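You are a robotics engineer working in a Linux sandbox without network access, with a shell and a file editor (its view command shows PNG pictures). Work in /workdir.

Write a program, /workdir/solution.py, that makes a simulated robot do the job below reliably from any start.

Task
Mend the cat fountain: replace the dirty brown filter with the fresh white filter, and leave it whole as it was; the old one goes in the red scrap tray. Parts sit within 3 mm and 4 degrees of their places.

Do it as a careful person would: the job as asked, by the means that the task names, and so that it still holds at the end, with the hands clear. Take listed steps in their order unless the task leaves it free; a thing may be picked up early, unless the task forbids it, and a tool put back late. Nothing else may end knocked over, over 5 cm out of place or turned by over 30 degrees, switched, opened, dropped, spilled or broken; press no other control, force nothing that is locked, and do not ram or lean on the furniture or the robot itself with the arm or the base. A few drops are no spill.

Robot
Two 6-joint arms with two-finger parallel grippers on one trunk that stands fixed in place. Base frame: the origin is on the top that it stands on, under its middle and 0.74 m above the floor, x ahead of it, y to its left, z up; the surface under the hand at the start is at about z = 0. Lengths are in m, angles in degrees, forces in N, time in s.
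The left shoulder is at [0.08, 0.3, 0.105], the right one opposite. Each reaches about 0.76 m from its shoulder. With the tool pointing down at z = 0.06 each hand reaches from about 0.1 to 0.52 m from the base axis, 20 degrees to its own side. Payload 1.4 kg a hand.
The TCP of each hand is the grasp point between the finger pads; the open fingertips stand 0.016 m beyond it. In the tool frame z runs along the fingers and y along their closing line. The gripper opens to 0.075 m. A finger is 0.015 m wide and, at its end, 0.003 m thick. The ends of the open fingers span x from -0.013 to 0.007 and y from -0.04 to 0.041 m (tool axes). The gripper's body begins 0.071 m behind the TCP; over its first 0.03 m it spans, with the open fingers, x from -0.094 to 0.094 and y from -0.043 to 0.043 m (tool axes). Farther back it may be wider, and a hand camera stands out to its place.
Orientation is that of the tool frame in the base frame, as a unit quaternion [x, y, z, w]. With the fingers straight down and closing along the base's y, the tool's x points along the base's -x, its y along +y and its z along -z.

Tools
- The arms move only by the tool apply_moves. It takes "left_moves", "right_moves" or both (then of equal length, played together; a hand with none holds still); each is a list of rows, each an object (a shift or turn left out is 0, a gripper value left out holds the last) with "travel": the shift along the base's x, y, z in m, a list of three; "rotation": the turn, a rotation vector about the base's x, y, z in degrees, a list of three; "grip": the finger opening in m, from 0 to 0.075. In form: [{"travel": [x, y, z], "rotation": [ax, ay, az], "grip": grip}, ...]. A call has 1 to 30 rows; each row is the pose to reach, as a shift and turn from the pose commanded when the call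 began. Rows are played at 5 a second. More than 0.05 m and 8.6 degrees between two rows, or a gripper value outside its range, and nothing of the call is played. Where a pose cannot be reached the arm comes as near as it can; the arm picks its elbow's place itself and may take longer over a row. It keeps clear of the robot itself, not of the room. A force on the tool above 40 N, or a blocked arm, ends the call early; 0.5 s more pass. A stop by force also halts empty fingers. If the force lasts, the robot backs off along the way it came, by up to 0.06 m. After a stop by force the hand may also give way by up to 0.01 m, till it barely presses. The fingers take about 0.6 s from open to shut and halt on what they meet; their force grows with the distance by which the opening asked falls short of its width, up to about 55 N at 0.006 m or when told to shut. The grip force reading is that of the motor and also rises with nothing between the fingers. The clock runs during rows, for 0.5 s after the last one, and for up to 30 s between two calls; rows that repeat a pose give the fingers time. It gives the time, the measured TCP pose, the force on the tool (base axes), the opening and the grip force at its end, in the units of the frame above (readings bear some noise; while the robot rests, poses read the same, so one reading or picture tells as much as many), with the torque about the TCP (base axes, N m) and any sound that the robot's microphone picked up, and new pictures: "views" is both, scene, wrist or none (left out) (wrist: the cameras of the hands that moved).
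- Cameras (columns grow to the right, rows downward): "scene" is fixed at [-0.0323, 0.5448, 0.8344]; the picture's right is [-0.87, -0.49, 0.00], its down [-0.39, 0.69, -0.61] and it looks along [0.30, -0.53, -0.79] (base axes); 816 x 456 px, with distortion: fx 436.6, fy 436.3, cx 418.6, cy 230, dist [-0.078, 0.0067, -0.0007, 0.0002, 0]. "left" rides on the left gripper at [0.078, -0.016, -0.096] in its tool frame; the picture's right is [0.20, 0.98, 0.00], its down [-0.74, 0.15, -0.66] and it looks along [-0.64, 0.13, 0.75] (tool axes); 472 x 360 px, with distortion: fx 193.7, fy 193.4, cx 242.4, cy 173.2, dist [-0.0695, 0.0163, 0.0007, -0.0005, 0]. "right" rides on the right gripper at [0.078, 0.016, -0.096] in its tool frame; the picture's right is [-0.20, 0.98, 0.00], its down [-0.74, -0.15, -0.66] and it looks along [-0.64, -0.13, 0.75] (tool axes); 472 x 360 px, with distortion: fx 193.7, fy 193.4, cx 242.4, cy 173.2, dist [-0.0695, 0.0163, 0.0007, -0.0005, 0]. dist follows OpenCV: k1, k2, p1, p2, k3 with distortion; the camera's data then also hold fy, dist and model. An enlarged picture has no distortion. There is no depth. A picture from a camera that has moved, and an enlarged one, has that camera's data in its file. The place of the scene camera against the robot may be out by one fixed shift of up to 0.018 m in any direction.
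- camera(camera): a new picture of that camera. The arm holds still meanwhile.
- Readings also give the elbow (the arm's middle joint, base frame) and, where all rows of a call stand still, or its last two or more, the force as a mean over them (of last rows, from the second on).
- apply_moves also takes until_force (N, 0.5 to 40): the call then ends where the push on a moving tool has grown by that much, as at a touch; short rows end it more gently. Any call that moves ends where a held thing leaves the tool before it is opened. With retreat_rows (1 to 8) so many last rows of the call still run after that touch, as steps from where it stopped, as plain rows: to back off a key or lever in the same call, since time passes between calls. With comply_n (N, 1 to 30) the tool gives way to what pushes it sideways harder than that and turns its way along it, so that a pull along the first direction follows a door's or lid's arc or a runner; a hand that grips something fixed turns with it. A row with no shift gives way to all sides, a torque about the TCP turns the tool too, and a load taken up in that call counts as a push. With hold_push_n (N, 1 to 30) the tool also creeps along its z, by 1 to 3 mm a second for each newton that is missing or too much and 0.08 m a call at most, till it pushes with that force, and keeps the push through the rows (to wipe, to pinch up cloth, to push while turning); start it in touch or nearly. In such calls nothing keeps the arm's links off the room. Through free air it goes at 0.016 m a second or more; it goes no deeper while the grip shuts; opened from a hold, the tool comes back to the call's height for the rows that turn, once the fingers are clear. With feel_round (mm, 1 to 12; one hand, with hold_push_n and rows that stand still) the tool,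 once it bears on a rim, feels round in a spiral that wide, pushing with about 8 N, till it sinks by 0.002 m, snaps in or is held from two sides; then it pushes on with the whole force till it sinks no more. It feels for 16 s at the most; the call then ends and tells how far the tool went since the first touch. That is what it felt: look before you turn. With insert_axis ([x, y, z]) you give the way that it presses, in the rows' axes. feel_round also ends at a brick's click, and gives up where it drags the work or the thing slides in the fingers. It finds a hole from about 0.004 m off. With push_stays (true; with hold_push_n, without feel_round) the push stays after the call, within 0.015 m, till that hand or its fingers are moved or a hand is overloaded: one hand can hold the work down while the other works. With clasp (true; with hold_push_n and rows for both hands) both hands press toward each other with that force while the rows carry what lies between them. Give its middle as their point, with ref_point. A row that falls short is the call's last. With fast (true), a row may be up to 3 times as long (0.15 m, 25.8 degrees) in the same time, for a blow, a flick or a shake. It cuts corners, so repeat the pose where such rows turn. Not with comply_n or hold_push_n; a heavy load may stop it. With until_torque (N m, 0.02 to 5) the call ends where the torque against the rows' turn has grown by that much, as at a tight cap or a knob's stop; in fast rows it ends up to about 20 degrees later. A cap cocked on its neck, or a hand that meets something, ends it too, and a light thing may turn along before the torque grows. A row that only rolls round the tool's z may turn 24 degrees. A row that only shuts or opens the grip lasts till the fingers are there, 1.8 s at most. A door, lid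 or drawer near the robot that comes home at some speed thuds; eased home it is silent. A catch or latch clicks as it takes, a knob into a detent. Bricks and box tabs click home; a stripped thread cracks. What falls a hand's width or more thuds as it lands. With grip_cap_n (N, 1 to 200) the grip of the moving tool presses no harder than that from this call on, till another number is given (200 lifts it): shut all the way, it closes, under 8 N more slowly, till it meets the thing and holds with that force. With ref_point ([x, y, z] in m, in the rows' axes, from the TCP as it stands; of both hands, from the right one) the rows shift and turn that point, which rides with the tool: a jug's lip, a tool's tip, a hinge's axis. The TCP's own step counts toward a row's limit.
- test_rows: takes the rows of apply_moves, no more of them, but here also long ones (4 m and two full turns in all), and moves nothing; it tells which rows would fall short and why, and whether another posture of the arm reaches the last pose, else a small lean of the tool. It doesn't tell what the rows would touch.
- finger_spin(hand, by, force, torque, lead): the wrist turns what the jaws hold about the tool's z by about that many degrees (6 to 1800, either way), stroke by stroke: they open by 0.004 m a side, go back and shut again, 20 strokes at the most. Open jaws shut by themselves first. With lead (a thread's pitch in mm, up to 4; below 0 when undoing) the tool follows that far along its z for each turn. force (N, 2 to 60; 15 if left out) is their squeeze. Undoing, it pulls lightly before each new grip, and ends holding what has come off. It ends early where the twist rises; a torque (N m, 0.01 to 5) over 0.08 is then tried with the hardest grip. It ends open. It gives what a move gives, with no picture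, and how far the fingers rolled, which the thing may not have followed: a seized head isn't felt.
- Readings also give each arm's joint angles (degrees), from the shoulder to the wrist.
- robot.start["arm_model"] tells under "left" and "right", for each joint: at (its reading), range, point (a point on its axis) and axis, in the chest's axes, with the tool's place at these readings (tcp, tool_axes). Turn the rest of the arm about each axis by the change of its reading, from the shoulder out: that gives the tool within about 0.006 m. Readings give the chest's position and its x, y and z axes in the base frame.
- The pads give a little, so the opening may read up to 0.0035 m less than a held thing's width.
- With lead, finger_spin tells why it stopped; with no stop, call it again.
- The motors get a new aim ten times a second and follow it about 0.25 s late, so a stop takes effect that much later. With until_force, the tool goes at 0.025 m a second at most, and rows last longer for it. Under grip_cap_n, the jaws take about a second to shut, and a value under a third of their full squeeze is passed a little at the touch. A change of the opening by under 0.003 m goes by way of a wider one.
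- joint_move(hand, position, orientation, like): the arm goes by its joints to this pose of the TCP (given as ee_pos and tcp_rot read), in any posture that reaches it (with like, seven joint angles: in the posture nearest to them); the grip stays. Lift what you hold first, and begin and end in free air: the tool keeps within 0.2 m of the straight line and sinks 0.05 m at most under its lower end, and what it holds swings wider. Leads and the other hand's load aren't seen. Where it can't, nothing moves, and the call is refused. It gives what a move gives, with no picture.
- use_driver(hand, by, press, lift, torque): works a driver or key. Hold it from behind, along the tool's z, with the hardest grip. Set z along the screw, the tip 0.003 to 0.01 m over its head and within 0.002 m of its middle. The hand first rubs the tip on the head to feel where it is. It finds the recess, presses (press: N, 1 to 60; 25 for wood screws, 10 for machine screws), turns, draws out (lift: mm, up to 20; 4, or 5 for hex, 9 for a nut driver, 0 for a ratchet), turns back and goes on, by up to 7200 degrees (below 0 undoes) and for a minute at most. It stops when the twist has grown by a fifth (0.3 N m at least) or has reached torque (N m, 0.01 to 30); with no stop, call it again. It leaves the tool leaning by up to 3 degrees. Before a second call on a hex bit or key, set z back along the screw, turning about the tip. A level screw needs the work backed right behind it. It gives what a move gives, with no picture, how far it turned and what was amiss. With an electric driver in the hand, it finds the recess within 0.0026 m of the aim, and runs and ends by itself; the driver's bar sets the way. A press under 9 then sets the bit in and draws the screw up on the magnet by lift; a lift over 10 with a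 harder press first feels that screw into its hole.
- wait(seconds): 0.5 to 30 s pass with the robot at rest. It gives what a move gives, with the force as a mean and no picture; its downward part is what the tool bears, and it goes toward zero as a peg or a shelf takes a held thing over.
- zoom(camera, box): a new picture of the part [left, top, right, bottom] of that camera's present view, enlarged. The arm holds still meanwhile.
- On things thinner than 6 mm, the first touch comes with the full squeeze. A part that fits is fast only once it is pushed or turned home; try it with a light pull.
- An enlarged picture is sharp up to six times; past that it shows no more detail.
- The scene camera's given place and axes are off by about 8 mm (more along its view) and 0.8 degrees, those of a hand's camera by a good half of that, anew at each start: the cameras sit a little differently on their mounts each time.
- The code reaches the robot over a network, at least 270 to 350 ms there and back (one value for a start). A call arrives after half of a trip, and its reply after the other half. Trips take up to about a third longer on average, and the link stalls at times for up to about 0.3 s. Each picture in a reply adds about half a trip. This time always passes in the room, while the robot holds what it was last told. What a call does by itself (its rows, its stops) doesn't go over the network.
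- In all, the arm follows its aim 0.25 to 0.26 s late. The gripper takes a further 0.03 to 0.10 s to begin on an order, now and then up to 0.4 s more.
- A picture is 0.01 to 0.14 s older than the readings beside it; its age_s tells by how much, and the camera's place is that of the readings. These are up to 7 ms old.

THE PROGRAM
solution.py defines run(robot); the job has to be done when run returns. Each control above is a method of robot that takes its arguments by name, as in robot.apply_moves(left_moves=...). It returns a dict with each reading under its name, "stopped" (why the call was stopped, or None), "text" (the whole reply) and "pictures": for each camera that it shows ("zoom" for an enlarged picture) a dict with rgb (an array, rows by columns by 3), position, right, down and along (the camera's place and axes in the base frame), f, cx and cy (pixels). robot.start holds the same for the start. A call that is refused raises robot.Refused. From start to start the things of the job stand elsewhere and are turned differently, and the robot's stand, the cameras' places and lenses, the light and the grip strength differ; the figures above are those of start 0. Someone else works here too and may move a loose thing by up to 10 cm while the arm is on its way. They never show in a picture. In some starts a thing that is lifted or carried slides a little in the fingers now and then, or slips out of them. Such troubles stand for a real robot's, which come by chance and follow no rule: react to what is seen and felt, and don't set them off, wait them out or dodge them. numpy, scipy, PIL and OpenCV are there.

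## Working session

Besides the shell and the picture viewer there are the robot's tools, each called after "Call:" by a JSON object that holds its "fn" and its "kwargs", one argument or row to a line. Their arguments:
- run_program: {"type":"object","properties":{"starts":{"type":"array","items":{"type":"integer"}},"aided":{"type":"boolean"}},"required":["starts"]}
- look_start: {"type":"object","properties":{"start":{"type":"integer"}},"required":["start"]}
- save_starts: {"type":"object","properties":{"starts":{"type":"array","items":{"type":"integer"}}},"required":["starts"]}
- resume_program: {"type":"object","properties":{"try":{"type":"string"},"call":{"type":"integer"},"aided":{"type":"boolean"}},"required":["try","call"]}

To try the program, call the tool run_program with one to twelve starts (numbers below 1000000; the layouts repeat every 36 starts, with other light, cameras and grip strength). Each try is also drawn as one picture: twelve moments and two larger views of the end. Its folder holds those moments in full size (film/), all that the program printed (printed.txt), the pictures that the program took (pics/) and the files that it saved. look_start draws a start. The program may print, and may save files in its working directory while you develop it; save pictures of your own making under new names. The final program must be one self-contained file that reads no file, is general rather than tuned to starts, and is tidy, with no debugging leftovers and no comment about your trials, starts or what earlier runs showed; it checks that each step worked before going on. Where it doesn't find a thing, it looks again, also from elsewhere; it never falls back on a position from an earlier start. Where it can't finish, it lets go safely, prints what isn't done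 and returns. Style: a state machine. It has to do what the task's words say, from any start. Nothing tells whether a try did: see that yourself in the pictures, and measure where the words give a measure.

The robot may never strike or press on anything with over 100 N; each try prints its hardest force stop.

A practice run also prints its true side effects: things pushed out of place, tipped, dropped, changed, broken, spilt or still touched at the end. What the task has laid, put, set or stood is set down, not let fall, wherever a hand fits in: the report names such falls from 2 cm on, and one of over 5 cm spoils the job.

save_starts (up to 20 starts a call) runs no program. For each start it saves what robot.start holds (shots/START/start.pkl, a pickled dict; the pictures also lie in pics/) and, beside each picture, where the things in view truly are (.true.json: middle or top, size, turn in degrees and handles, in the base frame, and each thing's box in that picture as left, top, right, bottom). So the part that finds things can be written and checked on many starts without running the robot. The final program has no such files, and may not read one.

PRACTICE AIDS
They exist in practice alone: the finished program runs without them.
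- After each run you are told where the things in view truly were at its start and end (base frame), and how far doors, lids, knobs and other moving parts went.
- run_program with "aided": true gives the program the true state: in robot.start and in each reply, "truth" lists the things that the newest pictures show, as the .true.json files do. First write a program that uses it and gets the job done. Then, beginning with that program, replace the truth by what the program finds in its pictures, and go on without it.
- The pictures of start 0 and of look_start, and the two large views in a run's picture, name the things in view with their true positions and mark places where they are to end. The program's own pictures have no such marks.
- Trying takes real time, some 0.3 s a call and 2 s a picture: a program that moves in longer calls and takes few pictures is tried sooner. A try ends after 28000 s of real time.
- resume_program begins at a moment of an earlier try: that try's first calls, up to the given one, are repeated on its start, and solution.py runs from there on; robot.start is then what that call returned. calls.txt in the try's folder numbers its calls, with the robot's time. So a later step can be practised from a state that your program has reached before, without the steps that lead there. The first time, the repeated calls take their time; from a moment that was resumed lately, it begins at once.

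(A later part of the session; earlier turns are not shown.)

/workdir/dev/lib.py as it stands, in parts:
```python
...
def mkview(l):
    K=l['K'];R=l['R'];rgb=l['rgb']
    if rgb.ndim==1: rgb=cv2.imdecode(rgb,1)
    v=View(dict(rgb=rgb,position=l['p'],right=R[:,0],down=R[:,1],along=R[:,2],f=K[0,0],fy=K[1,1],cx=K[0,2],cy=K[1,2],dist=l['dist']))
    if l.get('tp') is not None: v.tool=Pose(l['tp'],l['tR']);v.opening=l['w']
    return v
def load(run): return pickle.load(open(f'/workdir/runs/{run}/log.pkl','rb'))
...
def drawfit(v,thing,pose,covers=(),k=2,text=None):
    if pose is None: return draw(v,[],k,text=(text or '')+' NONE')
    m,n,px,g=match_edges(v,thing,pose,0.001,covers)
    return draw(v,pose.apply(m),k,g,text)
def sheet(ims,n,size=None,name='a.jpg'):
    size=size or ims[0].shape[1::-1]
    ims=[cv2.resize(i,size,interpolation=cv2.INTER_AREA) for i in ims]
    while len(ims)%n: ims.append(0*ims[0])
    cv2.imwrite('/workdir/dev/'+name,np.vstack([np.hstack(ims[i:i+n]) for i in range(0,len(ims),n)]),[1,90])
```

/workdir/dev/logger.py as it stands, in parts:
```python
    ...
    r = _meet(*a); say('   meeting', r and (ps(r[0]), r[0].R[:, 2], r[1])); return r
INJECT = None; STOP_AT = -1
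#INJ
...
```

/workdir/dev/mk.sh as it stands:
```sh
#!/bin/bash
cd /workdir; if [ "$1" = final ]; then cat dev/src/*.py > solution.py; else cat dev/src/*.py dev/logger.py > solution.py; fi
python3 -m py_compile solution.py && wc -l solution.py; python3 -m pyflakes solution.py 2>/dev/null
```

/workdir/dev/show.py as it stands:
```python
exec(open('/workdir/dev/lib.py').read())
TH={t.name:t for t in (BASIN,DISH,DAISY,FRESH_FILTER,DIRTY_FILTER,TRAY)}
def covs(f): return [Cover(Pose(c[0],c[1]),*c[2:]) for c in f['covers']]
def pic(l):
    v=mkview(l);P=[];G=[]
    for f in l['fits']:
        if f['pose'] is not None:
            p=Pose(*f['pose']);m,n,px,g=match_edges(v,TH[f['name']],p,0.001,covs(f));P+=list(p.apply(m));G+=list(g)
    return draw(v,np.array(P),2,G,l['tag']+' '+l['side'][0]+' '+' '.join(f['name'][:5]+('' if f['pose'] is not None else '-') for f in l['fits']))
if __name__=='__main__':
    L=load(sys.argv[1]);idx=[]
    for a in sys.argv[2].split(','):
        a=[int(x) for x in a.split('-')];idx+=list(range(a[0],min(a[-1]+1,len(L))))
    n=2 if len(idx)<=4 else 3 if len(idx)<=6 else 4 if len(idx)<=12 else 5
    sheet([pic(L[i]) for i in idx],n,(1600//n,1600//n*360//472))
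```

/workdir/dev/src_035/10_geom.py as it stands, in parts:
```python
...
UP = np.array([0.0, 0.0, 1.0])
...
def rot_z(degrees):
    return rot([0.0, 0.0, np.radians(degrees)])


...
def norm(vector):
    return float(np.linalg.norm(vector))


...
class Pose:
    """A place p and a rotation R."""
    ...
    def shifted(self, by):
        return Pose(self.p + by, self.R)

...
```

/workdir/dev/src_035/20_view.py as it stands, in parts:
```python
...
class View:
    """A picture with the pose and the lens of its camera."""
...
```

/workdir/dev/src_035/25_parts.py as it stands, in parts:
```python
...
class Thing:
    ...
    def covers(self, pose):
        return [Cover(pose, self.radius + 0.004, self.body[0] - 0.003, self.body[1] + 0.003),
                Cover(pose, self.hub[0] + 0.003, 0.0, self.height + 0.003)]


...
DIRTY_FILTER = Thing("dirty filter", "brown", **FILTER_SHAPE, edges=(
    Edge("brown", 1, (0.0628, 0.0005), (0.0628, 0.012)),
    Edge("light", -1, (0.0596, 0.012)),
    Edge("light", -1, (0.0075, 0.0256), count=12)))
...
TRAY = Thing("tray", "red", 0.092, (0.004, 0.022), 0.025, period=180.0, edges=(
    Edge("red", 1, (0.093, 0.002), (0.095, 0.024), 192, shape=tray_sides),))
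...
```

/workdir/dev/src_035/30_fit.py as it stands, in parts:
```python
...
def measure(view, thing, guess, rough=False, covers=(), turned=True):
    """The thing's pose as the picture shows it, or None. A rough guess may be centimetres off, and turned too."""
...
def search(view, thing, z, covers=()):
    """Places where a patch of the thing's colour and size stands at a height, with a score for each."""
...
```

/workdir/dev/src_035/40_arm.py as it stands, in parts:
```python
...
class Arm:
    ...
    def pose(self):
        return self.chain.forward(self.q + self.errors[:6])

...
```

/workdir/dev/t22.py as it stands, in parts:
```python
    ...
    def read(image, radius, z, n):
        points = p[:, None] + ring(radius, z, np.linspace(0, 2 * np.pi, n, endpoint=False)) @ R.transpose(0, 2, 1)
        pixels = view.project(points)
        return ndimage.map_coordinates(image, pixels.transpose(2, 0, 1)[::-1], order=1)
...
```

Call:
{"fn": "run_program", "kwargs": {
  "starts": [2031,2032,2034,2035,2036,2037,2038,2039,2040,2041,2042,2043]
}}

```text
start 2031: the program ran to its end; ended at 604 s after 377 calls; force stops 0; side effects: none; picture: runs/038_start2031/film.png
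truly, at the start (base frame, m): fountain basin middle [0.269, -0.038, 0.063], turned -103.0 degrees; fresh white filter middle [0.274, -0.277, 0.013], turned -130.0 degrees; blue fountain dish middle [0.269, -0.038, 0.095], turned -103.0 degrees; daisy spout middle [0.269, -0.038, 0.13], turned -103.0 degrees; scrap tray top [0.295, 0.225, 0.004], turned -85.0 degrees; red scrap tray middle [0.295, 0.225, 0.013], turned -85.0 degrees; leaflet middle [0.568, -0.066, 0.133], turned -88.0 degrees; can of pet food middle [0.6, 0.53, 0.055], turned -82.0 degrees
truly, at the end (base frame, m): fountain basin middle [0.269, -0.038, 0.063], turned -103.0 degrees; blue fountain dish middle [0.268, -0.039, 0.095], turned -103.0 degrees; daisy spout middle [0.269, -0.038, 0.13], turned -103.0 degrees; dirty brown filter middle [0.303, 0.228, 0.017], turned -61.0 degrees; scrap tray top [0.296, 0.226, 0.004], turned -85.0 degrees; red scrap tray middle [0.296, 0.226, 0.013], turned -85.0 degrees; leaflet middle [0.568, -0.066, 0.133], turned -88.0 degrees
The fountain is whole, with the fresh filter in it; the dirty one lies in the tray.

start 2032: the program ran to its end; ended at 612 s after 390 calls; force stops 0; side effects: none; picture: runs/038_start2032/film.png
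truly, at the start (base frame, m): fountain basin middle [0.331, -0.052, 0.063], turned -58.0 degrees; fresh white filter middle [0.363, -0.333, 0.013], turned 158.0 degrees; blue fountain dish middle [0.331, -0.052, 0.095], turned -58.0 degrees; daisy spout middle [0.331, -0.052, 0.13], turned -58.0 degrees; scrap tray top [0.332, 0.231, 0.004], turned -86.0 degrees; red scrap tray middle [0.332, 0.231, 0.013], turned -86.0 degrees; leaflet middle [0.592, -0.138, 0.133], turned -85.0 degrees; can of pet food middle [0.65, 0.53, 0.055], turned -82.0 degrees
truly, at the end (base frame, m): fountain basin middle [0.331, -0.052, 0.063], turned -58.0 degrees; blue fountain dish middle [0.331, -0.052, 0.095], turned -59.0 degrees; daisy spout middle [0.331, -0.052, 0.13], turned -58.0 degrees; dirty brown filter middle [0.333, 0.231, 0.017], turned -20.0 degrees; scrap tray top [0.332, 0.231, 0.004], turned -86.0 degrees; red scrap tray middle [0.332, 0.231, 0.013], turned -86.0 degrees; leaflet middle [0.592, -0.138, 0.133], turned -85.0 degrees
The fountain is whole, with the fresh filter in it; the dirty one lies in the tray.

start 2034: the program ran to its end; ended at 569 s after 377 calls; force stops 0; side effects: none; picture: runs/038_start2034/film.png
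truly, at the start (base frame, m): fountain basin middle [0.299, 0.009, 0.063], turned -99.0 degrees; fresh white filter middle [0.411, -0.217, 0.013], turned -34.0 degrees; blue fountain dish middle [0.299, 0.009, 0.095], turned -99.0 degrees; daisy spout middle [0.299, 0.009, 0.13], turned -99.0 degrees; scrap tray top [0.268, 0.275, 0.004], turned -107.0 degrees; red scrap tray middle [0.268, 0.275, 0.013], turned -107.0 degrees; leaflet middle [0.618, -0.11, 0.133], turned -88.0 degrees; can of pet food middle [0.65, 0.58, 0.055], turned -82.0 degrees
truly, at the end (base frame, m): fountain basin middle [0.299, 0.009, 0.063], turned -99.0 degrees; blue fountain dish middle [0.3, 0.007, 0.095], turned -99.0 degrees; daisy spout middle [0.299, 0.009, 0.13], turned -99.0 degrees; dirty brown filter middle [0.267, 0.277, 0.017], turned -42.0 degrees; scrap tray top [0.268, 0.275, 0.004], turned -107.0 degrees; red scrap tray middle [0.268, 0.275, 0.013], turned -107.0 degrees; leaflet middle [0.618, -0.11, 0.133], turned -88.0 degrees
The fountain is whole, with the fresh filter in it; the dirty one lies in the tray.

start 2035: the program ran to its end; ended at 646 s after 423 calls; force stops 0; side effects: none; picture: runs/038_start2035/film.png
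truly, at the start (base frame, m): fountain basin middle [0.289, 0.001, 0.063], turned -94.0 degrees; fresh white filter middle [0.238, -0.227, 0.013], turned -124.0 degrees; blue fountain dish middle [0.289, 0.001, 0.095], turned -94.0 degrees; daisy spout middle [0.289, 0.001, 0.13], turned -94.0 degrees; scrap tray top [0.302, 0.226, 0.004], turned -98.0 degrees; red scrap tray middle [0.302, 0.226, 0.013], turned -98.0 degrees; leaflet middle [0.519, 0.068, 0.133], turned -90.0 degrees; can of pet food middle [0.6, 0.63, 0.055], turned -82.0 degrees
truly, at the end (base frame, m): fountain basin middle [0.289, 0.001, 0.063], turned -94.0 degrees; blue fountain dish middle [0.289, 0.001, 0.095], turned -94.0 degrees; daisy spout middle [0.289, 0.001, 0.13], turned -94.0 degrees; dirty brown filter middle [0.299, 0.227, 0.017], turned -55.0 degrees; scrap tray top [0.302, 0.226, 0.004], turned -98.0 degrees; red scrap tray middle [0.302, 0.226, 0.013], turned -98.0 degrees; leaflet middle [0.519, 0.068, 0.133], turned -90.0 degrees
CARRY: the left arm was stopped (stopped in row 15 (left hand): the held thing left the tool; the commanded pose is now the measured one)
The fountain is whole, with the fresh filter in it; the dirty one lies in the tray.

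start 2036: the program ran to its end; ended at 604 s after 383 calls; force stops 0; side effects: none; picture: runs/038_start2036/film.png
truly, at the start (base frame, m): fountain basin middle [0.318, -0.077, 0.063], turned -107.0 degrees; fresh white filter middle [0.333, -0.327, 0.013], turned -39.0 degrees; blue fountain dish middle [0.318, -0.077, 0.095], turned -107.0 degrees; daisy spout middle [0.318, -0.077, 0.13], turned -107.0 degrees; scrap tray top [0.329, 0.294, 0.004], turned -90.0 degrees; red scrap tray middle [0.329, 0.294, 0.013], turned -90.0 degrees; leaflet middle [0.607, 0.063, 0.133], turned -92.0 degrees; can of pet food middle [0.65, 0.58, 0.055], turned -82.0 degrees
truly, at the end (base frame, m): fountain basin middle [0.318, -0.077, 0.063], turned -107.0 degrees; blue fountain dish middle [0.319, -0.076, 0.095], turned -107.0 degrees; daisy spout middle [0.318, -0.077, 0.13], turned -107.0 degrees; dirty brown filter middle [0.33, 0.295, 0.017], turned -51.0 degrees; scrap tray top [0.329, 0.294, 0.004], turned -90.0 degrees; red scrap tray middle [0.329, 0.294, 0.013], turned -90.0 degrees; leaflet middle [0.607, 0.063, 0.133], turned -92.0 degrees
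The fountain is whole, with the fresh filter in it; the dirty one lies in the tray.

start 2037: the program ran to its end; ended at 615 s after 408 calls; force stops 0; side effects: none; picture: runs/038_start2037/film.png
truly, at the start (base frame, m): fountain basin middle [0.252, 0.017, 0.063], turned -87.0 degrees; fresh white filter middle [0.325, -0.193, 0.013], turned -173.0 degrees; blue fountain dish middle [0.252, 0.017, 0.095], turned -87.0 degrees; daisy spout middle [0.252, 0.017, 0.13], turned -87.0 degrees; scrap tray top [0.241, 0.334, 0.004], turned -115.0 degrees; red scrap tray middle [0.241, 0.334, 0.013], turned -115.0 degrees; leaflet middle [0.554, -0.052, 0.133], turned -94.0 degrees; can of pet food middle [0.65, 0.63, 0.055], turned -82.0 degrees
truly, at the end (base frame, m): fountain basin middle [0.252, 0.017, 0.063], turned -87.0 degrees; blue fountain dish middle [0.251, 0.017, 0.095], turned -87.0 degrees; daisy spout middle [0.252, 0.017, 0.13], turned -87.0 degrees; dirty brown filter middle [0.243, 0.336, 0.017], turned -6.0 degrees; scrap tray top [0.241, 0.334, 0.004], turned -115.0 degrees; red scrap tray middle [0.241, 0.334, 0.013], turned -115.0 degrees; leaflet middle [0.554, -0.052, 0.133], turned -94.0 degrees
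The fountain is whole, with the fresh filter in it; the dirty one lies in the tray.

start 2038: the program ran to its end; ended at 687 s after 438 calls; force stops 0; side effects: none; picture: runs/038_start2038/film.png
truly, at the start (base frame, m): fountain basin middle [0.236, 0.068, 0.063], turned -148.0 degrees; fresh white filter middle [0.226, -0.159, 0.013], turned -32.0 degrees; blue fountain dish middle [0.236, 0.068, 0.095], turned -148.0 degrees; daisy spout middle [0.236, 0.068, 0.13], turned -148.0 degrees; scrap tray top [0.373, 0.377, 0.004], turned -86.0 degrees; red scrap tray middle [0.373, 0.377, 0.013], turned -86.0 degrees; leaflet middle [0.598, 0.085, 0.133], turned -93.0 degrees
truly, at the end (base frame, m): fountain basin middle [0.236, 0.068, 0.063], turned -148.0 degrees; blue fountain dish middle [0.237, 0.066, 0.095], turned -148.0 degrees; daisy spout middle [0.236, 0.068, 0.13], turned -149.0 degrees; dirty brown filter middle [0.378, 0.377, 0.017], turned -77.0 degrees; scrap tray top [0.373, 0.377, 0.004], turned -86.0 degrees; red scrap tray middle [0.373, 0.377, 0.013], turned -86.0 degrees; leaflet middle [0.598, 0.085, 0.133], turned -93.0 degrees
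LIFT: the left arm was stopped (stopped in row 11 (left hand): the held thing left the tool; the commanded pose is now the measured one)
The fountain is whole, with the fresh filter in it; the dirty one lies in the tray.

start 2039: the program ran to its end; ended at 740 s after 446 calls; force stops 0; side effects: none; picture: runs/038_start2039/film.png
truly, at the start (base frame, m): fountain basin middle [0.219, 0.027, 0.063], turned -45.0 degrees; fresh white filter middle [0.27, -0.263, 0.013], turned -12.0 degrees; blue fountain dish middle [0.219, 0.027, 0.095], turned -45.0 degrees; daisy spout middle [0.219, 0.027, 0.13], turned -45.0 degrees; scrap tray top [0.331, 0.285, 0.004], turned -96.0 degrees; red scrap tray middle [0.331, 0.285, 0.013], turned -96.0 degrees; leaflet middle [0.556, 0.076, 0.133], turned -87.0 degrees; can of pet food middle [0.6, 0.63, 0.055], turned -82.0 degrees
truly, at the end (base frame, m): fountain basin middle [0.219, 0.027, 0.063], turned -45.0 degrees; blue fountain dish middle [0.22, 0.027, 0.095], turned -65.0 degrees; daisy spout middle [0.219, 0.027, 0.13], turned -45.0 degrees; dirty brown filter middle [0.34, 0.283, 0.017], turned 16.0 degrees; scrap tray top [0.332, 0.285, 0.004], turned -96.0 degrees; red scrap tray middle [0.332, 0.285, 0.013], turned -96.0 degrees; leaflet middle [0.556, 0.076, 0.133], turned -87.0 degrees
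LIFT: the left arm was stopped (stopped in row 9 (left hand): the held thing left the tool; the commanded pose is now the measured one)
CARRY: the left arm was stopped (stopped in row 10 (left hand): the held thing left the tool; the commanded pose is now the measured one)
The fountain is whole, with the fresh filter in it; the dirty one lies in the tray.

start 2040: the program ran to its end; ended at 579 s after 358 calls; force stops 0; side effects: none; picture: runs/038_start2040/film.png
truly, at the start (base frame, m): fountain basin middle [0.232, 0.041, 0.063], turned -84.0 degrees; fresh white filter middle [0.336, -0.231, 0.013], turned -88.0 degrees; blue fountain dish middle [0.232, 0.041, 0.095], turned -84.0 degrees; daisy spout middle [0.232, 0.041, 0.13], turned -84.0 degrees; scrap tray top [0.259, 0.334, 0.004], turned -113.0 degrees; red scrap tray middle [0.259, 0.334, 0.013], turned -113.0 degrees; leaflet middle [0.577, 0.019, 0.133], turned -81.0 degrees
truly, at the end (base frame, m): fountain basin middle [0.232, 0.041, 0.063], turned -84.0 degrees; blue fountain dish middle [0.232, 0.042, 0.095], turned -84.0 degrees; daisy spout middle [0.232, 0.041, 0.13], turned -83.0 degrees; dirty brown filter middle [0.259, 0.333, 0.017], turned -6.0 degrees; scrap tray top [0.259, 0.334, 0.004], turned -113.0 degrees; red scrap tray middle [0.259, 0.334, 0.013], turned -113.0 degrees
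The fountain is whole, with the fresh filter in it; the dirty one lies in the tray.

start 2041: the program ran to its end; ended at 724 s after 466 calls; force stops 0; side effects: none; picture: runs/038_start2041/film.png
truly, at the start (base frame, m): fountain basin middle [0.232, -0.036, 0.063], turned -121.0 degrees; fresh white filter middle [0.233, -0.311, 0.013], turned 73.0 degrees; blue fountain dish middle [0.232, -0.036, 0.095], turned -121.0 degrees; daisy spout middle [0.232, -0.036, 0.13], turned -121.0 degrees; scrap tray top [0.289, 0.228, 0.004], turned -117.0 degrees; red scrap tray middle [0.289, 0.228, 0.013], turned -117.0 degrees; leaflet middle [0.482, -0.131, 0.133], turned -94.0 degrees; can of pet food middle [0.55, 0.58, 0.055], turned -82.0 degrees
truly, at the end (base frame, m): fountain basin middle [0.232, -0.036, 0.063], turned -121.0 degrees; blue fountain dish middle [0.232, -0.037, 0.095], turned -121.0 degrees; daisy spout middle [0.232, -0.036, 0.13], turned -31.0 degrees; dirty brown filter middle [0.289, 0.229, 0.017], turned -75.0 degrees; scrap tray top [0.289, 0.228, 0.004], turned -117.0 degrees; red scrap tray middle [0.289, 0.228, 0.013], turned -117.0 degrees; leaflet middle [0.482, -0.131, 0.133], turned -94.0 degrees
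CARRY: the right arm was stopped (stopped in row 26 (right hand): the held thing left the tool; the commanded pose is now the measured one)
The fountain is whole, with the fresh filter in it; the dirty one lies in the tray.

start 2042: the program ran to its end; ended at 585 s after 415 calls; force stops 0; side effects: none; picture: runs/038_start2042/film.png
truly, at the start (base frame, m): fountain basin middle [0.264, 0.054, 0.063], turned -95.0 degrees; fresh white filter middle [0.318, -0.22, 0.013], turned -172.0 degrees; blue fountain dish middle [0.264, 0.054, 0.095], turned -95.0 degrees; daisy spout middle [0.264, 0.054, 0.13], turned -95.0 degrees; scrap tray top [0.235, 0.324, 0.004], turned -71.0 degrees; red scrap tray middle [0.235, 0.324, 0.013], turned -71.0 degrees; leaflet middle [0.577, 0.176, 0.133], turned -76.0 degrees; can of pet food middle [0.65, 0.63, 0.055], turned -82.0 degrees
truly, at the end (base frame, m): fountain basin middle [0.264, 0.054, 0.063], turned -95.0 degrees; blue fountain dish middle [0.263, 0.054, 0.095], turned -95.0 degrees; daisy spout middle [0.264, 0.054, 0.13], turned -94.0 degrees; dirty brown filter middle [0.233, 0.325, 0.017], turned -10.0 degrees; scrap tray top [0.235, 0.325, 0.004], turned -72.0 degrees; red scrap tray middle [0.235, 0.325, 0.013], turned -72.0 degrees; leaflet middle [0.577, 0.176, 0.133], turned -76.0 degrees
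The fountain is whole, with the fresh filter in it; the dirty one lies in the tray.

start 2043: the program ran to its end; ended at 609 s after 377 calls; force stops 0; side effects: none; picture: runs/038_start2043/film.png
truly, at the start (base frame, m): fountain basin middle [0.265, -0.041, 0.063], turned -86.0 degrees; fresh white filter middle [0.303, -0.277, 0.013], turned -112.0 degrees; blue fountain dish middle [0.265, -0.041, 0.095], turned -86.0 degrees; daisy spout middle [0.265, -0.041, 0.13], turned -86.0 degrees; scrap tray top [0.279, 0.246, 0.004], turned -97.0 degrees; red scrap tray middle [0.279, 0.246, 0.013], turned -97.0 degrees; leaflet middle [0.596, -0.089, 0.133], turned -99.0 degrees; can of pet food middle [0.65, 0.58, 0.055], turned -82.0 degrees
truly, at the end (base frame, m): fountain basin middle [0.265, -0.041, 0.063], turned -86.0 degrees; blue fountain dish middle [0.264, -0.042, 0.095], turned -85.0 degrees; daisy spout middle [0.265, -0.041, 0.13], turned -86.0 degrees; dirty brown filter middle [0.28, 0.247, 0.017], turned -42.0 degrees; scrap tray top [0.279, 0.247, 0.004], turned -97.0 degrees; red scrap tray middle [0.279, 0.247, 0.013], turned -97.0 degrees; leaflet middle [0.596, -0.089, 0.133], turned -99.0 degrees
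The fountain is whole, with the fresh filter in it; the dirty one lies in the tray.
```

```bash
cd /workdir/dev; cp ../solution.py sol_final_036.py; ./mk.sh; sed -i 's/^INJECT = None; STOP_AT = -1/INJECT = None; STOP_AT = 3/' ../solution.py; grep -n "^INJECT" ../solution.py
```

```text
1757 solution.py
1726:INJECT = None; STOP_AT = 3
```

Call:
{"fn": "run_program", "kwargs": {
  "starts": [2031,2038,2039],
  "aided": true
}}

```text
start 2031: the program ran to its end; ended at 328 s after 202 calls; force stops 0; side effects: none; picture: runs/039_start2031/film.png
truly, at the start (base frame, m): fountain basin middle [0.269, -0.038, 0.063], turned -103.0 degrees; fresh white filter middle [0.274, -0.277, 0.013], turned -130.0 degrees; blue fountain dish middle [0.269, -0.038, 0.095], turned -103.0 degrees; daisy spout middle [0.269, -0.038, 0.13], turned -103.0 degrees; scrap tray top [0.295, 0.225, 0.004], turned -85.0 degrees; red scrap tray middle [0.295, 0.225, 0.013], turned -85.0 degrees; leaflet middle [0.568, -0.066, 0.133], turned -88.0 degrees; can of pet food middle [0.6, 0.53, 0.055], turned -82.0 degrees
truly, at the end (base frame, m): fountain basin middle [0.269, -0.038, 0.063], turned -103.0 degrees; fresh white filter middle [0.274, -0.277, 0.013], turned -130.0 degrees; blue fountain dish middle [0.288, -0.506, 0.015], turned 164.0 degrees; daisy spout middle [0.082, -0.58, 0.018], turned 120.0 degrees; dirty brown filter middle [0.296, 0.223, 0.017], turned -60.0 degrees; scrap tray top [0.296, 0.226, 0.004], turned -85.0 degrees; red scrap tray middle [0.296, 0.226, 0.013], turned -85.0 degrees; leaflet middle [0.568, -0.066, 0.133], turned -88.0 degrees

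start 2038: the program ran to its end; ended at 343 s after 214 calls; force stops 0; side effects: none; picture: runs/039_start2038/film.png
truly, at the start (base frame, m): fountain basin middle [0.236, 0.068, 0.063], turned -148.0 degrees; fresh white filter middle [0.226, -0.159, 0.013], turned -32.0 degrees; blue fountain dish middle [0.236, 0.068, 0.095], turned -148.0 degrees; daisy spout middle [0.236, 0.068, 0.13], turned -148.0 degrees; scrap tray top [0.373, 0.377, 0.004], turned -86.0 degrees; red scrap tray middle [0.373, 0.377, 0.013], turned -86.0 degrees; leaflet middle [0.598, 0.085, 0.133], turned -93.0 degrees
truly, at the end (base frame, m): fountain basin middle [0.236, 0.068, 0.063], turned -148.0 degrees; fresh white filter middle [0.226, -0.159, 0.013], turned -32.0 degrees; blue fountain dish middle [0.179, 0.579, 0.015], turned -24.0 degrees; daisy spout middle [0.399, 0.601, 0.018], turned -50.0 degrees; dirty brown filter middle [0.372, 0.378, 0.017], turned -77.0 degrees; scrap tray top [0.373, 0.377, 0.004], turned -86.0 degrees; red scrap tray middle [0.373, 0.377, 0.013], turned -86.0 degrees; leaflet middle [0.598, 0.085, 0.133], turned -93.0 degrees

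start 2039: the program ran to its end; ended at 346 s after 211 calls; force stops 0; side effects: none; picture: runs/039_start2039/film.png
truly, at the start (base frame, m): fountain basin middle [0.219, 0.027, 0.063], turned -45.0 degrees; fresh white filter middle [0.27, -0.263, 0.013], turned -12.0 degrees; blue fountain dish middle [0.219, 0.027, 0.095], turned -45.0 degrees; daisy spout middle [0.219, 0.027, 0.13], turned -45.0 degrees; scrap tray top [0.331, 0.285, 0.004], turned -96.0 degrees; red scrap tray middle [0.331, 0.285, 0.013], turned -96.0 degrees; leaflet middle [0.556, 0.076, 0.133], turned -87.0 degrees; can of pet food middle [0.6, 0.63, 0.055], turned -82.0 degrees
truly, at the end (base frame, m): fountain basin middle [0.219, 0.027, 0.063], turned -45.0 degrees; fresh white filter middle [0.27, -0.263, 0.013], turned -12.0 degrees; blue fountain dish middle [0.241, 0.545, 0.015], turned 71.0 degrees; daisy spout middle [0.098, 0.694, 0.018], turned 102.0 degrees; dirty brown filter middle [0.33, 0.286, 0.017], turned 14.0 degrees; scrap tray top [0.332, 0.285, 0.004], turned -96.0 degrees; red scrap tray middle [0.332, 0.285, 0.013], turned -96.0 degrees; leaflet middle [0.556, 0.076, 0.133], turned -87.0 degrees
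```

```bash
cd /workdir/runs; for s in 2031 2038 2039; do echo == $s; sed -n "/^AIM ('dirty/,\$p" 039_start$s/log.txt | grep -v lower | cut -c1-150; done
```

```text
== 2031
AIM ('dirty filter', 'into the tray')  call 171 t=284
   #55 l tray: [296.4 230.5  -2.4] tilt 0.4 yaw 95.3 d=[ 0.5 -3.6 -2.4]  [true [295, 225] z 0 tilt 0 yaw -85.0]
   #56 l dirty filter: [296.  230.3 135.1] tilt 0.9 yaw 59.9 d=[-0.  -0.1 -0.2]  [true [294, 229] z 136 tilt 1 yaw -59.0]
SET_DOWN ('dirty filter', 'into the tray')  call 174 t=288
   #57 l dirty filter: [297.7 229.2  56. ] tilt 0.2 yaw 59.4 d=[-0.1 -0.1 -0. ]  [true [298, 227] z 57 tilt 1 yaw -60.0]
   #58 l dirty filter: [296.3 229.9   1.6] tilt 0.8 yaw 60.5 d=[-0.5  0.3  0.3]  [true [297, 227] z 4 tilt 0 yaw -60.0]
CENTRE ('dirty filter', 'into the tray')  call 186 t=306
   #59 l tray~: [293.9 227.2  -2.4] tilt 1.1 yaw 95.2 d=[-2.5 -2.7 -0. ]  [true [295, 225] z 0 tilt 0 yaw -85.0]
   #60 l dirty filter: [294.5 226.3   2.6] tilt 0.2 yaw 59.6 d=[-0.4  0.2 -0.1]  [true [295, 223] z 4 tilt 1 yaw -60.0]
   #61 l tray~: [293.9 228.   -2.3] tilt 1.2 yaw 95.3 d=[-0.6  1.7 -0.9]  [true [295, 225] z 0 tilt 0 yaw -85.0]
RELEASE ('dirty filter', 'into the tray')  call 195 t=316
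   grip 0.0505 -> 0.0502
CHECK ('dirty filter', 'into the tray')  call 198 t=322
   #62 l dirty filter: [295.5 227.    2.5] tilt 0.9 yaw 59.6 d=[ 0.4  0.7 -0.2]  [true [296, 223] z 4 tilt 0 yaw -60.0]
   #63 l tray: [297.1 229.7  -2. ] tilt 0.8 yaw 95.2 d=[ 3.2  1.7 -2. ]  [true [296, 226] z 0 tilt 0 yaw -85.0]
   #64 l dirty filter: [296.8 227.8   3.1] tilt 0.9 yaw 59.6 d=[1.3 0.8 0.6]  [true [296, 223] z 4 tilt 0 yaw -60.0]
PLAN ('fresh filter', 'onto the pipe')  call 202 t=326
END call 202 t=326 pictures 65
== 2038
AIM ('dirty filter', 'into the tray')  call 176 t=292
   #54 l tray: [355.9 392.9  -2.6] tilt 1.0 yaw 95.3 d=[-3.5  2.  -2.6]  [true [373, 377] z 0 tilt 0 yaw -86.0]
   #55 l dirty filter: [356.  388.5 140. ] tilt 0.6 yaw 43.3 d=[-0.6 -0.1  0.2]  [true [372, 377] z 139 tilt 2 yaw -76.0]
SET_DOWN ('dirty filter', 'into the tray')  call 179 t=295
   #56 l dirty filter: [359.1 396.3  57.2] tilt 0.9 yaw 43.4 d=[0.4 0.2 0.2]  [true [377, 383] z 56 tilt 2 yaw -76.0]
   #57 l dirty filter: [354.6 395.2   3.4] tilt 0.8 yaw 43.4 d=[-0.7 -0.5  0.6]  [true [374, 383] z 4 tilt 0 yaw -76.0]
CENTRE ('dirty filter', 'into the tray')  call 192 t=314
   #58 l tray~: [352.2 390.2  -1.1] tilt 1.0 yaw 95.2 d=[-2.4 -5.  -0.5]  [true [373, 377] z 0 tilt 0 yaw -86.0]
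   #59 l dirty filter: [353.9 391.2   4.2] tilt 0.5 yaw 43.9 d=[-0.6 -0.2  0.1]  [true [373, 380] z 3 tilt 1 yaw -76.0]
   #60 l tray~: [352.6 389.3  -1.1] tilt 1.1 yaw 95.0 d=[-1.4 -1.9 -1.2]  [true [373, 377] z 0 tilt 0 yaw -86.0]
   #61 l dirty filter: [352.7 388.2   4.6] tilt 0.3 yaw 41.9 d=[-0.3  0.2  0.2]  [true [372, 378] z 4 tilt 2 yaw -77.0]
   #62 l tray~: [352.8 389.1  -0.9] tilt 1.0 yaw 95.0 d=[ 0.1  0.9 -1.5]  [true [373, 377] z 0 tilt 0 yaw -86.0]
RELEASE ('dirty filter', 'into the tray')  call 207 t=331
   grip 0.0505 -> 0.0509
CHECK ('dirty filter', 'into the tray')  call 210 t=338
   #63 l dirty filter: [353.5 389.4   3.7] tilt 1.3 yaw 42.9 d=[ 0.4  1.4 -0.9]  [true [372, 378] z 4 tilt 0 yaw -77.0]
   #64 l tray: [356.  392.6  -1.1] tilt 1.4 yaw 95.2 d=[ 3.2  3.5 -1.1]  [true [373, 377] z 0 tilt 0 yaw -86.0]
   #65 l dirty filter: [354.5 392.3   4.1] tilt 1.5 yaw 43.9 d=[0.9 2.9 0.3]  [true [372, 378] z 4 tilt 0 yaw -77.0]
PLAN ('fresh filter', 'onto the pipe')  call 214 t=342
END call 214 t=342 pictures 66
== 2039
AIM ('dirty filter', 'into the tray')  call 182 t=304
   #57 l tray: [323.9 288.7  -2. ] tilt 0.5 yaw 84.3 d=[-1.1 -1.4 -2. ]  [true [331, 285] z 0 tilt 0 yaw -96.0]
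   #58 l dirty filter: [323.3 288.5 138.6] tilt 0.3 yaw 74.6 d=[-0.1 -0.  -0.3]  [true [331, 286] z 139 tilt 1 yaw 15.0]
SET_DOWN ('dirty filter', 'into the tray')  call 185 t=308
   #59 l dirty filter: [324.  289.1  55.6] tilt 0.4 yaw 74.2 d=[ 0.4 -0.1  0.1]  [true [334, 285] z 56 tilt 1 yaw 15.0]
   #60 l dirty filter: [323.6 289.5   2.9] tilt 0.3 yaw 74.1 d=[-0.3 -0.3  0.1]  [true [335, 286] z 4 tilt 0 yaw 14.0]
CENTRE ('dirty filter', 'into the tray')  call 198 t=327
   #61 l tray~: [319.7 289.4  -1.1] tilt 0.0 yaw 84.1 d=[-3.8 -0.1 -0. ]  [true [332, 285] z 0 tilt 0 yaw -96.0]
   #62 l dirty filter: [319.  289.3   3. ] tilt 0.1 yaw 73.8 d=[-0.3 -0.1  0.1]  [true [330, 286] z 4 tilt 0 yaw 14.0]
   #63 l tray~: [320.  289.4  -1.2] tilt 0.1 yaw 84.1 d=[ 1.   0.2 -0.2]  [true [332, 285] z 0 tilt 0 yaw -96.0]
RELEASE ('dirty filter', 'into the tray')  call 204 t=334
   grip 0.0505 -> 0.0510
CHECK ('dirty filter', 'into the tray')  call 207 t=340
   #64 l dirty filter: [319.9 289.6   3.7] tilt 0.3 yaw 73.8 d=[0.7 0.5 0.7]  [true [330, 286] z 4 tilt 0 yaw 14.0]
   #65 l tray: [324.7 288.3  -1.4] tilt 0.3 yaw 84.0 d=[ 4.7 -1.1 -1.4]  [true [332, 285] z 0 tilt 0 yaw -96.0]
   #66 l dirty filter: [322.5 288.9   4. ] tilt 0.4 yaw 73.8 d=[ 2.6 -0.7  0.3]  [true [330, 286] z 4 tilt 0 yaw 14.0]
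PLAN ('fresh filter', 'onto the pipe')  call 211 t=345
END call 211 t=345 pictures 67
```

```bash
cd /workdir/dev; cat > t43.py <<'P'
exec(open('/workdir/dev/lib.py').read())
def rawview(f):
    j=json.load(open(f)); j['rgb']=cv2.imread(f[:-4]+'png')[...,::-1]; return View(j)
run,tx,ty,yaw=sys.argv[1],*map(float,sys.argv[2:5]); ims=[]
for f in sorted(glob.glob('/workdir/runs/%s/pics/*.json'%run))[3:]:
    n=int(os.path.basename(f)[:3])
    if n<150: continue
    v=rawview(f)
    if v.masks['red'].mean()<0.04: continue
    hits=search(v,TRAY,0.0); g=Pose(hits[0][1] if hits and norm(hits[0][1][:2]-[tx,ty])<0.05 else [tx,ty,0],rot_z(yaw))
    fl=measure(v,DIRTY_FILTER,g.shifted(0.004*UP),True)
    t=measure(v,TRAY,Pose(fl.p-0.004*UP,g.R) if fl else g,True,DIRTY_FILTER.covers(fl) if fl else (),False)
    print(os.path.basename(f),'cam',v.pose.p*1e3,'filter',fl and fl.p*1e3,'tray',t and t.p*1e3,'off',fl and t and (fl.p-t.p)*1e3)
    if fl: ims.append(drawfit(v,TRAY,t,DIRTY_FILTER.covers(fl),text=str(n)))
sheet(ims,4,(400,305))
P
python3 t43.py 038_start2038 0.373 0.377 -86; python3 t43.py 038_start2039 0.331 0.285 -96; cp a.jpg b.jpg; python3 t43.py 038_start2031 0.295 0.225 -85
```

```text
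218_zoom.json cam [218.9 329.  245.6] filter None tray None off None
219_zoom.json cam [219.  329.  245.6] filter None tray None off None
221_zoom.json cam [272.8 346.3 244.7] filter None tray None off None
223_zoom.json cam [276.1 347.1 158.7] filter None tray None off None
236_zoom.json cam [280.5 346.8 106.8] filter [382.3 389.7  12.1] tray [379.2 386.5   5.2] off [3.1 3.2 6.9]
237_zoom.json cam [280.6 346.8 106.8] filter None tray [373.2 385.9   5.7] off None
242_zoom.json cam [278.9 342.5 108.4] filter [379.6 383.8  11.7] tray [380.5 387.    6.1] off [-0.9 -3.2  5.7]
243_zoom.json cam [278.8 342.5 108.3] filter [379.2 383.5  11.7] tray [373.2 385.5   5.9] off [ 6.  -2.   5.9]
248_zoom.json cam [276.  341.  142.9] filter [381.5 384.1  11.3] tray [374.9 385.1   7.5] off [ 6.6 -1.   3.8]
250_zoom.json cam [210.6 322.2 274.8] filter None tray [381.5 387.2  10.7] off None
251_zoom.json cam [210.6 322.2 274.7] filter None tray [381.3 387.3  11. ] off None
484_zoom.json cam [205.3 326.4 276.7] filter None tray [381.1 389.5  10.2] off None
485_zoom.json cam [205.3 326.4 276.7] filter None tray [380.9 389.7  10.4] off None
154_left.json cam [119.  161.2 270.6] filter None tray [333.6 262.7  -0.3] off None
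157_left.json cam [147.2 281.5 281.6] filter None tray [342.5 281.4   8.7] off None
160_left.json cam [142.1 329.2 282.8] filter None tray None off None
193_zoom.json cam [104.7 232.8 275.3] filter None tray None off None
194_left.json cam [104.7 232.8 275.3] filter None tray [337.5 265.3   3.4] off None
197_left.json cam [147.5 282.2 281.3] filter None tray [342.5 282.9   8.6] off None
200_left.json cam [142.8 328.8 282.8] filter None tray [340.  293.2   8. ] off None
289_zoom.json cam [169.9 271.6 244.9] filter None tray None off None
291_zoom.json cam [169.9 271.6 245. ] filter None tray None off None
293_zoom.json cam [228.3 272.1 243.7] filter None tray None off None
295_zoom.json cam [230.  272.2 160.4] filter None tray None off None
307_zoom.json cam [233.7 271.6 106.1] filter [343.2 287.2   9. ] tray [342.  283.7   5.3] off [1.2 3.4 3.6]
308_zoom.json cam [233.7 271.6 106.1] filter [343.  286.9   9.1] tray [343.7 284.4   4.1] off [-0.7  2.5  5. ]
313_zoom.json cam [234.2 270.3 106. ] filter [344.  285.    9.1] tray [343.2 283.7   5. ] off [0.8 1.3 4.1]
314_zoom.json cam [234.2 270.3 106. ] filter [343.8 284.9   9.2] tray [343.4 284.8   3.7] off [0.4 0.  5.5]
318_zoom.json cam [233.8 270.4 140.2] filter [345.9 284.5   9.9] tray [344.4 285.1   5.8] off [ 1.5 -0.6  4.1]
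320_zoom.json cam [162.9 277.3 276.1] filter None tray [342.8 281.7   7.5] off None
321_zoom.json cam [162.8 277.3 276.1] filter None tray [342.7 281.9   7.5] off None
493_zoom.json cam [160.1 274.8 273.3] filter None tray [342.7 281.7   7. ] off None
494_zoom.json cam [160.1 274.8 273.3] filter None tray [342.8 281.8   7. ] off None
207_zoom.json cam [132.6 259.4 247.4] filter None tray None off None
208_zoom.json cam [132.6 259.4 247.4] filter None tray None off None
210_zoom.json cam [191.3 242.1 240.8] filter None tray None off None
212_zoom.json cam [194.8 240.9 161.2] filter None tray None off None
223_zoom.json cam [195.4 241.1 107. ] filter [294.  225.   14.2] tray [298.5 221.8  10.6] off [-4.5  3.1  3.6]
224_zoom.json cam [195.4 241.1 107. ] filter [293.7 224.9  14.3] tray [296.2 225.4   9.6] off [-2.5 -0.5  4.7]
230_zoom.json cam [197.9 243.6 106.9] filter [297.3 226.6  15.1] tray [295.7 222.8  10.8] off [1.6 3.8 4.3]
231_zoom.json cam [198.  243.7 106.9] filter [297.1 226.7  15.2] tray [295.6 226.1   9.8] off [1.5 0.6 5.4]
235_zoom.json cam [196.4 244.1 141.6] filter [297.7 225.8  15. ] tray [290.3 222.6  10.7] off [7.3 3.2 4.4]
237_zoom.json cam [130.1 263.1 276.1] filter [296.1 219.8  16.7] tray [289.7 217.   11.1] off [6.4 2.8 5.6]
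238_zoom.json cam [130.1 263.1 276.1] filter [296.6 219.8  16.1] tray [299.5 217.8  11.1] off [-2.9  2.   5. ]
397_zoom.json cam [ 188.7 -107.9  254.5] filter [288.4 194.1  31.4] tray [276.4 208.5  25.6] off [ 12.  -14.4   5.8]
398_zoom.json cam [ 188.7 -107.9  254.5] filter [306.5 227.6   4.5] tray [300.1 235.8  -2.4] off [ 6.4 -8.3  6.9]
399_zoom.json cam [ 188.7 -107.8  254.6] filter [290.9 198.7  27.8] tray [279.3 213.3  21.7] off [ 11.6 -14.5   6.2]
400_zoom.json cam [ 188.7 -107.8  254.6] filter [306.3 227.7   4.3] tray [299.7 235.5  -1.9] off [ 6.6 -7.9  6.2]
403_zoom.json cam [ 189.2 -104.2  242.3] filter [307.  228.    5.2] tray [301.2 241.1  -2.6] off [  5.8 -13.1   7.8]
405_zoom.json cam [ 186.9 -107.2  245.3] filter [306.8 226.1   5.9] tray [301.1 240.1  -2.6] off [  5.7 -14.1   8.5]
407_zoom.json cam [ 187.5 -107.   243.3] filter [309.2 226.5   5. ] tray [303.2 239.3  -2.8] off [  6.  -12.8   7.9]
409_zoom.json cam [ 188.  -108.   240.1] filter [310.7 224.9   4.9] tray [305.4 241.6  -3.5] off [  5.3 -16.7   8.4]
412_zoom.json cam [ 188.8 -107.6  230.4] filter [310.3 224.    5.6] tray [305.7 246.2  -4.5] off [  4.6 -22.2  10.1]
420_zoom.json cam [128.5 262.6 274. ] filter [296.6 220.   16.9] tray [290.3 217.2  11.1] off [6.3 2.8 5.7]
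421_zoom.json cam [128.5 262.6 273.9] filter [297.2 220.   16.1] tray [300.4 218.   11.1] off [-3.2  2.   5. ]
```

View /workdir/dev/a.jpg

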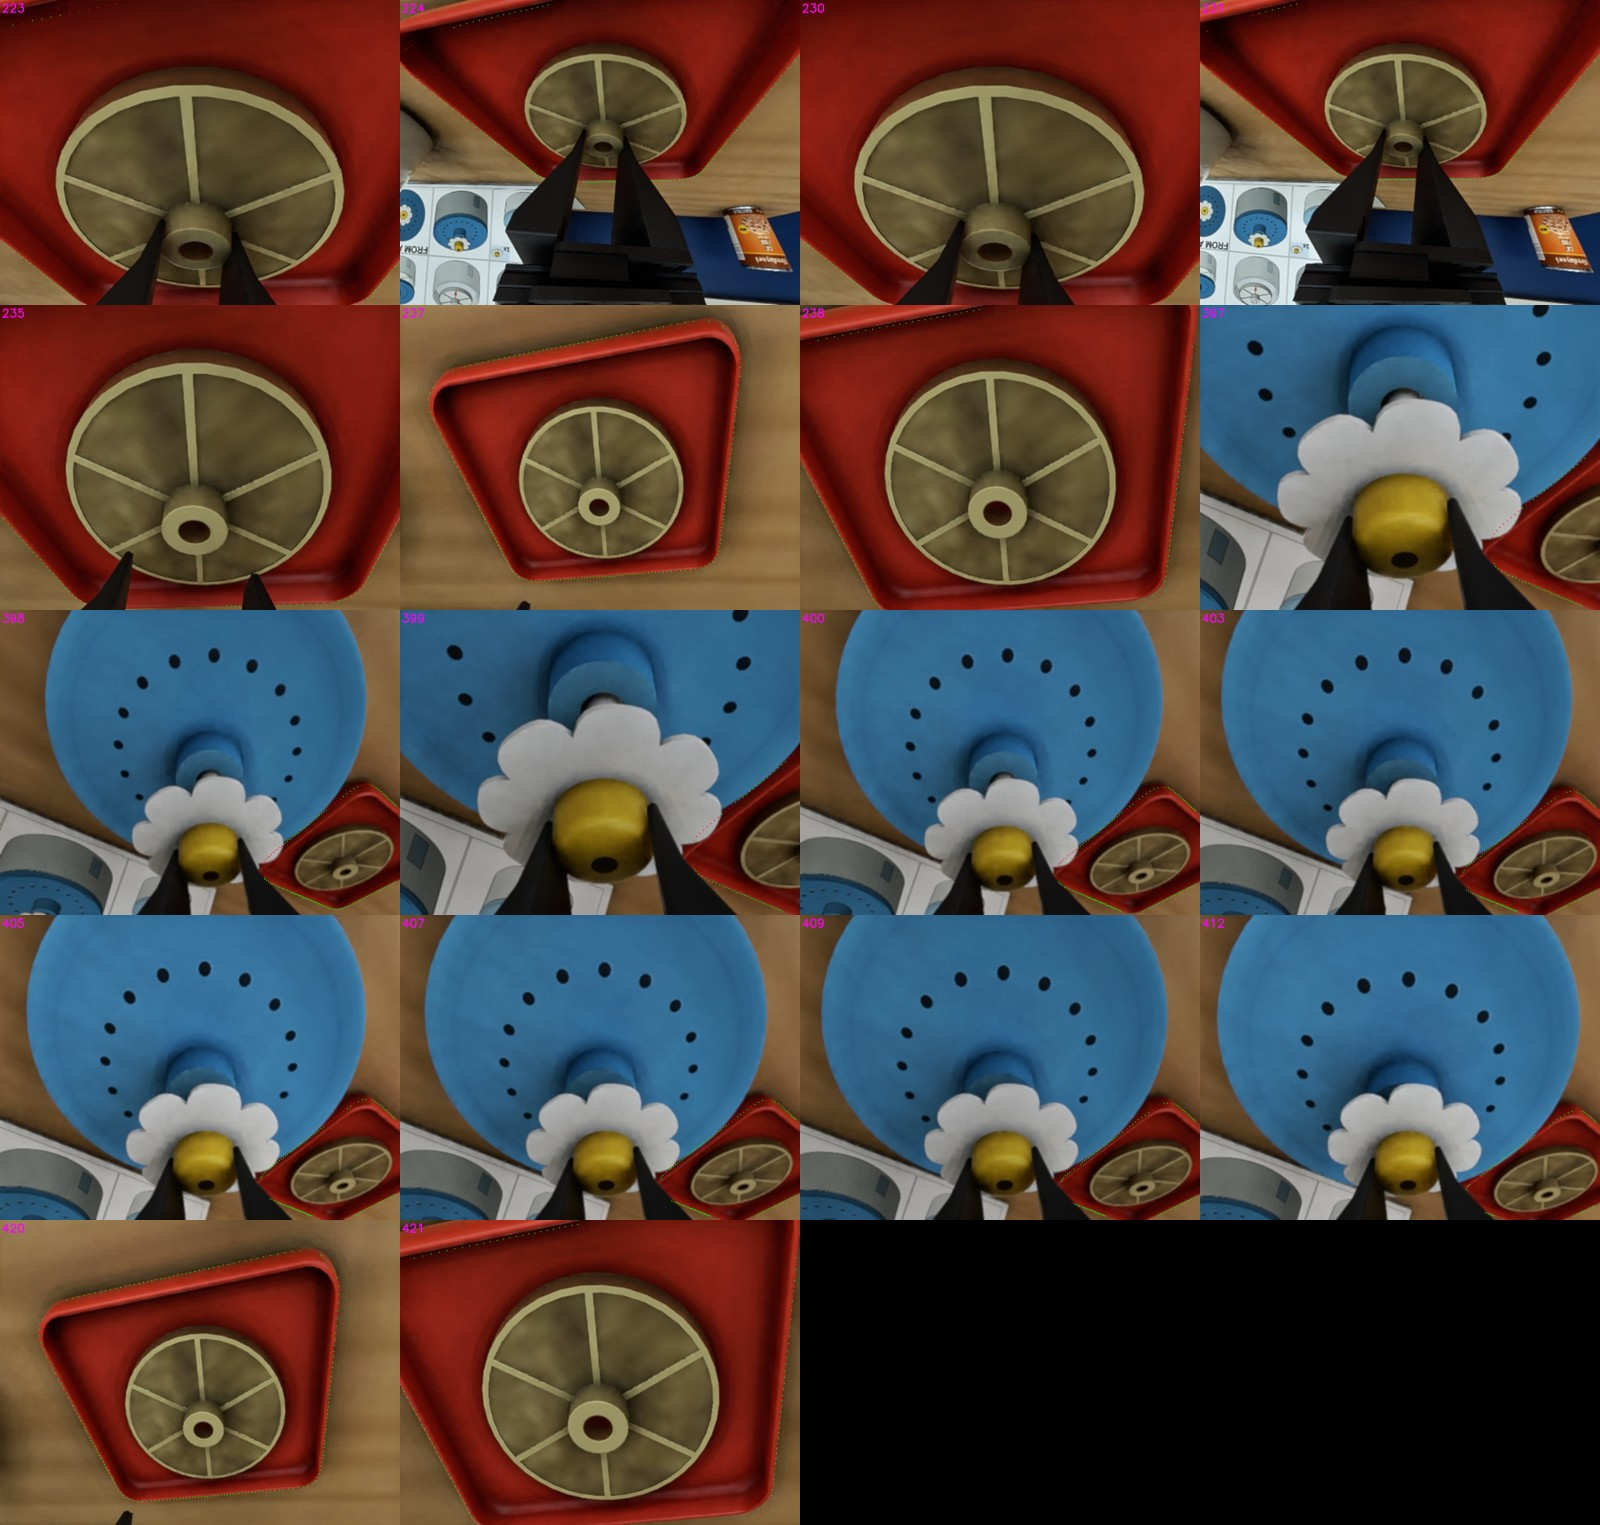

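```bash
cd /workdir/dev; cat > t44.py <<'P'
# tray fits: error of (tray - filter) against the truth, for several red channels
__name__='x';exec(open('/workdir/dev/show.py').read())
from multiprocessing import Pool
CH={'old':lambda r,g,b:r-g,
    'ratio.35':lambda r,g,b:200*np.minimum((r-g)/(r+g+20),0.35),
    'ratio.45':lambda r,g,b:200*np.minimum((r-g)/(r+g+20),0.45),
    'r-2g':lambda r,g,b:np.minimum(r-2*g,20),
    'r-1.7g':lambda r,g,b:np.minimum(r-1.7*g,25)}
items=[]
for d in sorted(glob.glob('/workdir/runs/0*_start*')):
    run=os.path.basename(d)
    if int(run[:3]) not in (18,19,20,31,35,39) or not os.path.exists(d+'/log.pkl'): continue
    L=load(run)
    for i,l in enumerate(L):
        for f in l['fits']:
            if f['name']=='tray' and l['tag'].split()[1]=='centre':
                T=l['truth']
                if 'red scrap tray' in T and 'dirty brown filter' in T:
                    items.append((run,i,l,f,np.array(T['red scrap tray']['centre'][:2])-T['dirty brown filter']['centre'][:2]))
pickle.dump(items,open('tray_items.pkl','wb'))
rng=np.random.default_rng(0); jit=rng.normal(0,0.003,(len(items),2,3))*[1,1,0.3]
for name,ch in CH.items():
    E=[];none=0
    for (run,i,l,f,true),J in zip(items,jit):
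        v=mkview(l); v.channels['red']=ch(*cv2.split(v.rgb)).astype(np.float32); g=Pose(*f['guess'])
        for j in (0*J[0],*J):
            p=measure(v,TRAY,g.shifted(j),True,covs(f),False)
            if p: E.append(((p.p-g.p)[:2]-true)*1e3)
            else: none+=1
    E=np.array(E); n=np.linalg.norm(E,axis=1)
    print(name,len(E),'none',none,'mean',E.mean(0),'std',E.std(0),'pct',np.percentile(n,[50,90,99,100]),'>3:',(n>3).sum())
P
time python3 t44.py
```

```text
old 357 none 0 mean [0.1 0.5] std [1.5 1.2] pct [1.  1.7 8.2 9.4] >3: 21
ratio.35 357 none 0 mean [-0.4  0.4] std [1.1 0.7] pct [1.1 2.  4.1 6.3] >3: 4
ratio.45 357 none 0 mean [-0.2  0.5] std [1.1 0.7] pct [1.  2.  6.4 7.7] >3: 5
r-2g 357 none 0 mean [-0.3  0.4] std [1.1 0.7] pct [1.  2.  4.2 6.3] >3: 4
r-1.7g 357 none 0 mean [-0.4  0.4] std [0.8 0.7] pct [1.1 2.  2.5 2.5] >3: 0
real	3m57.377s
user	3m46.552s
sys	0m2.428s
```

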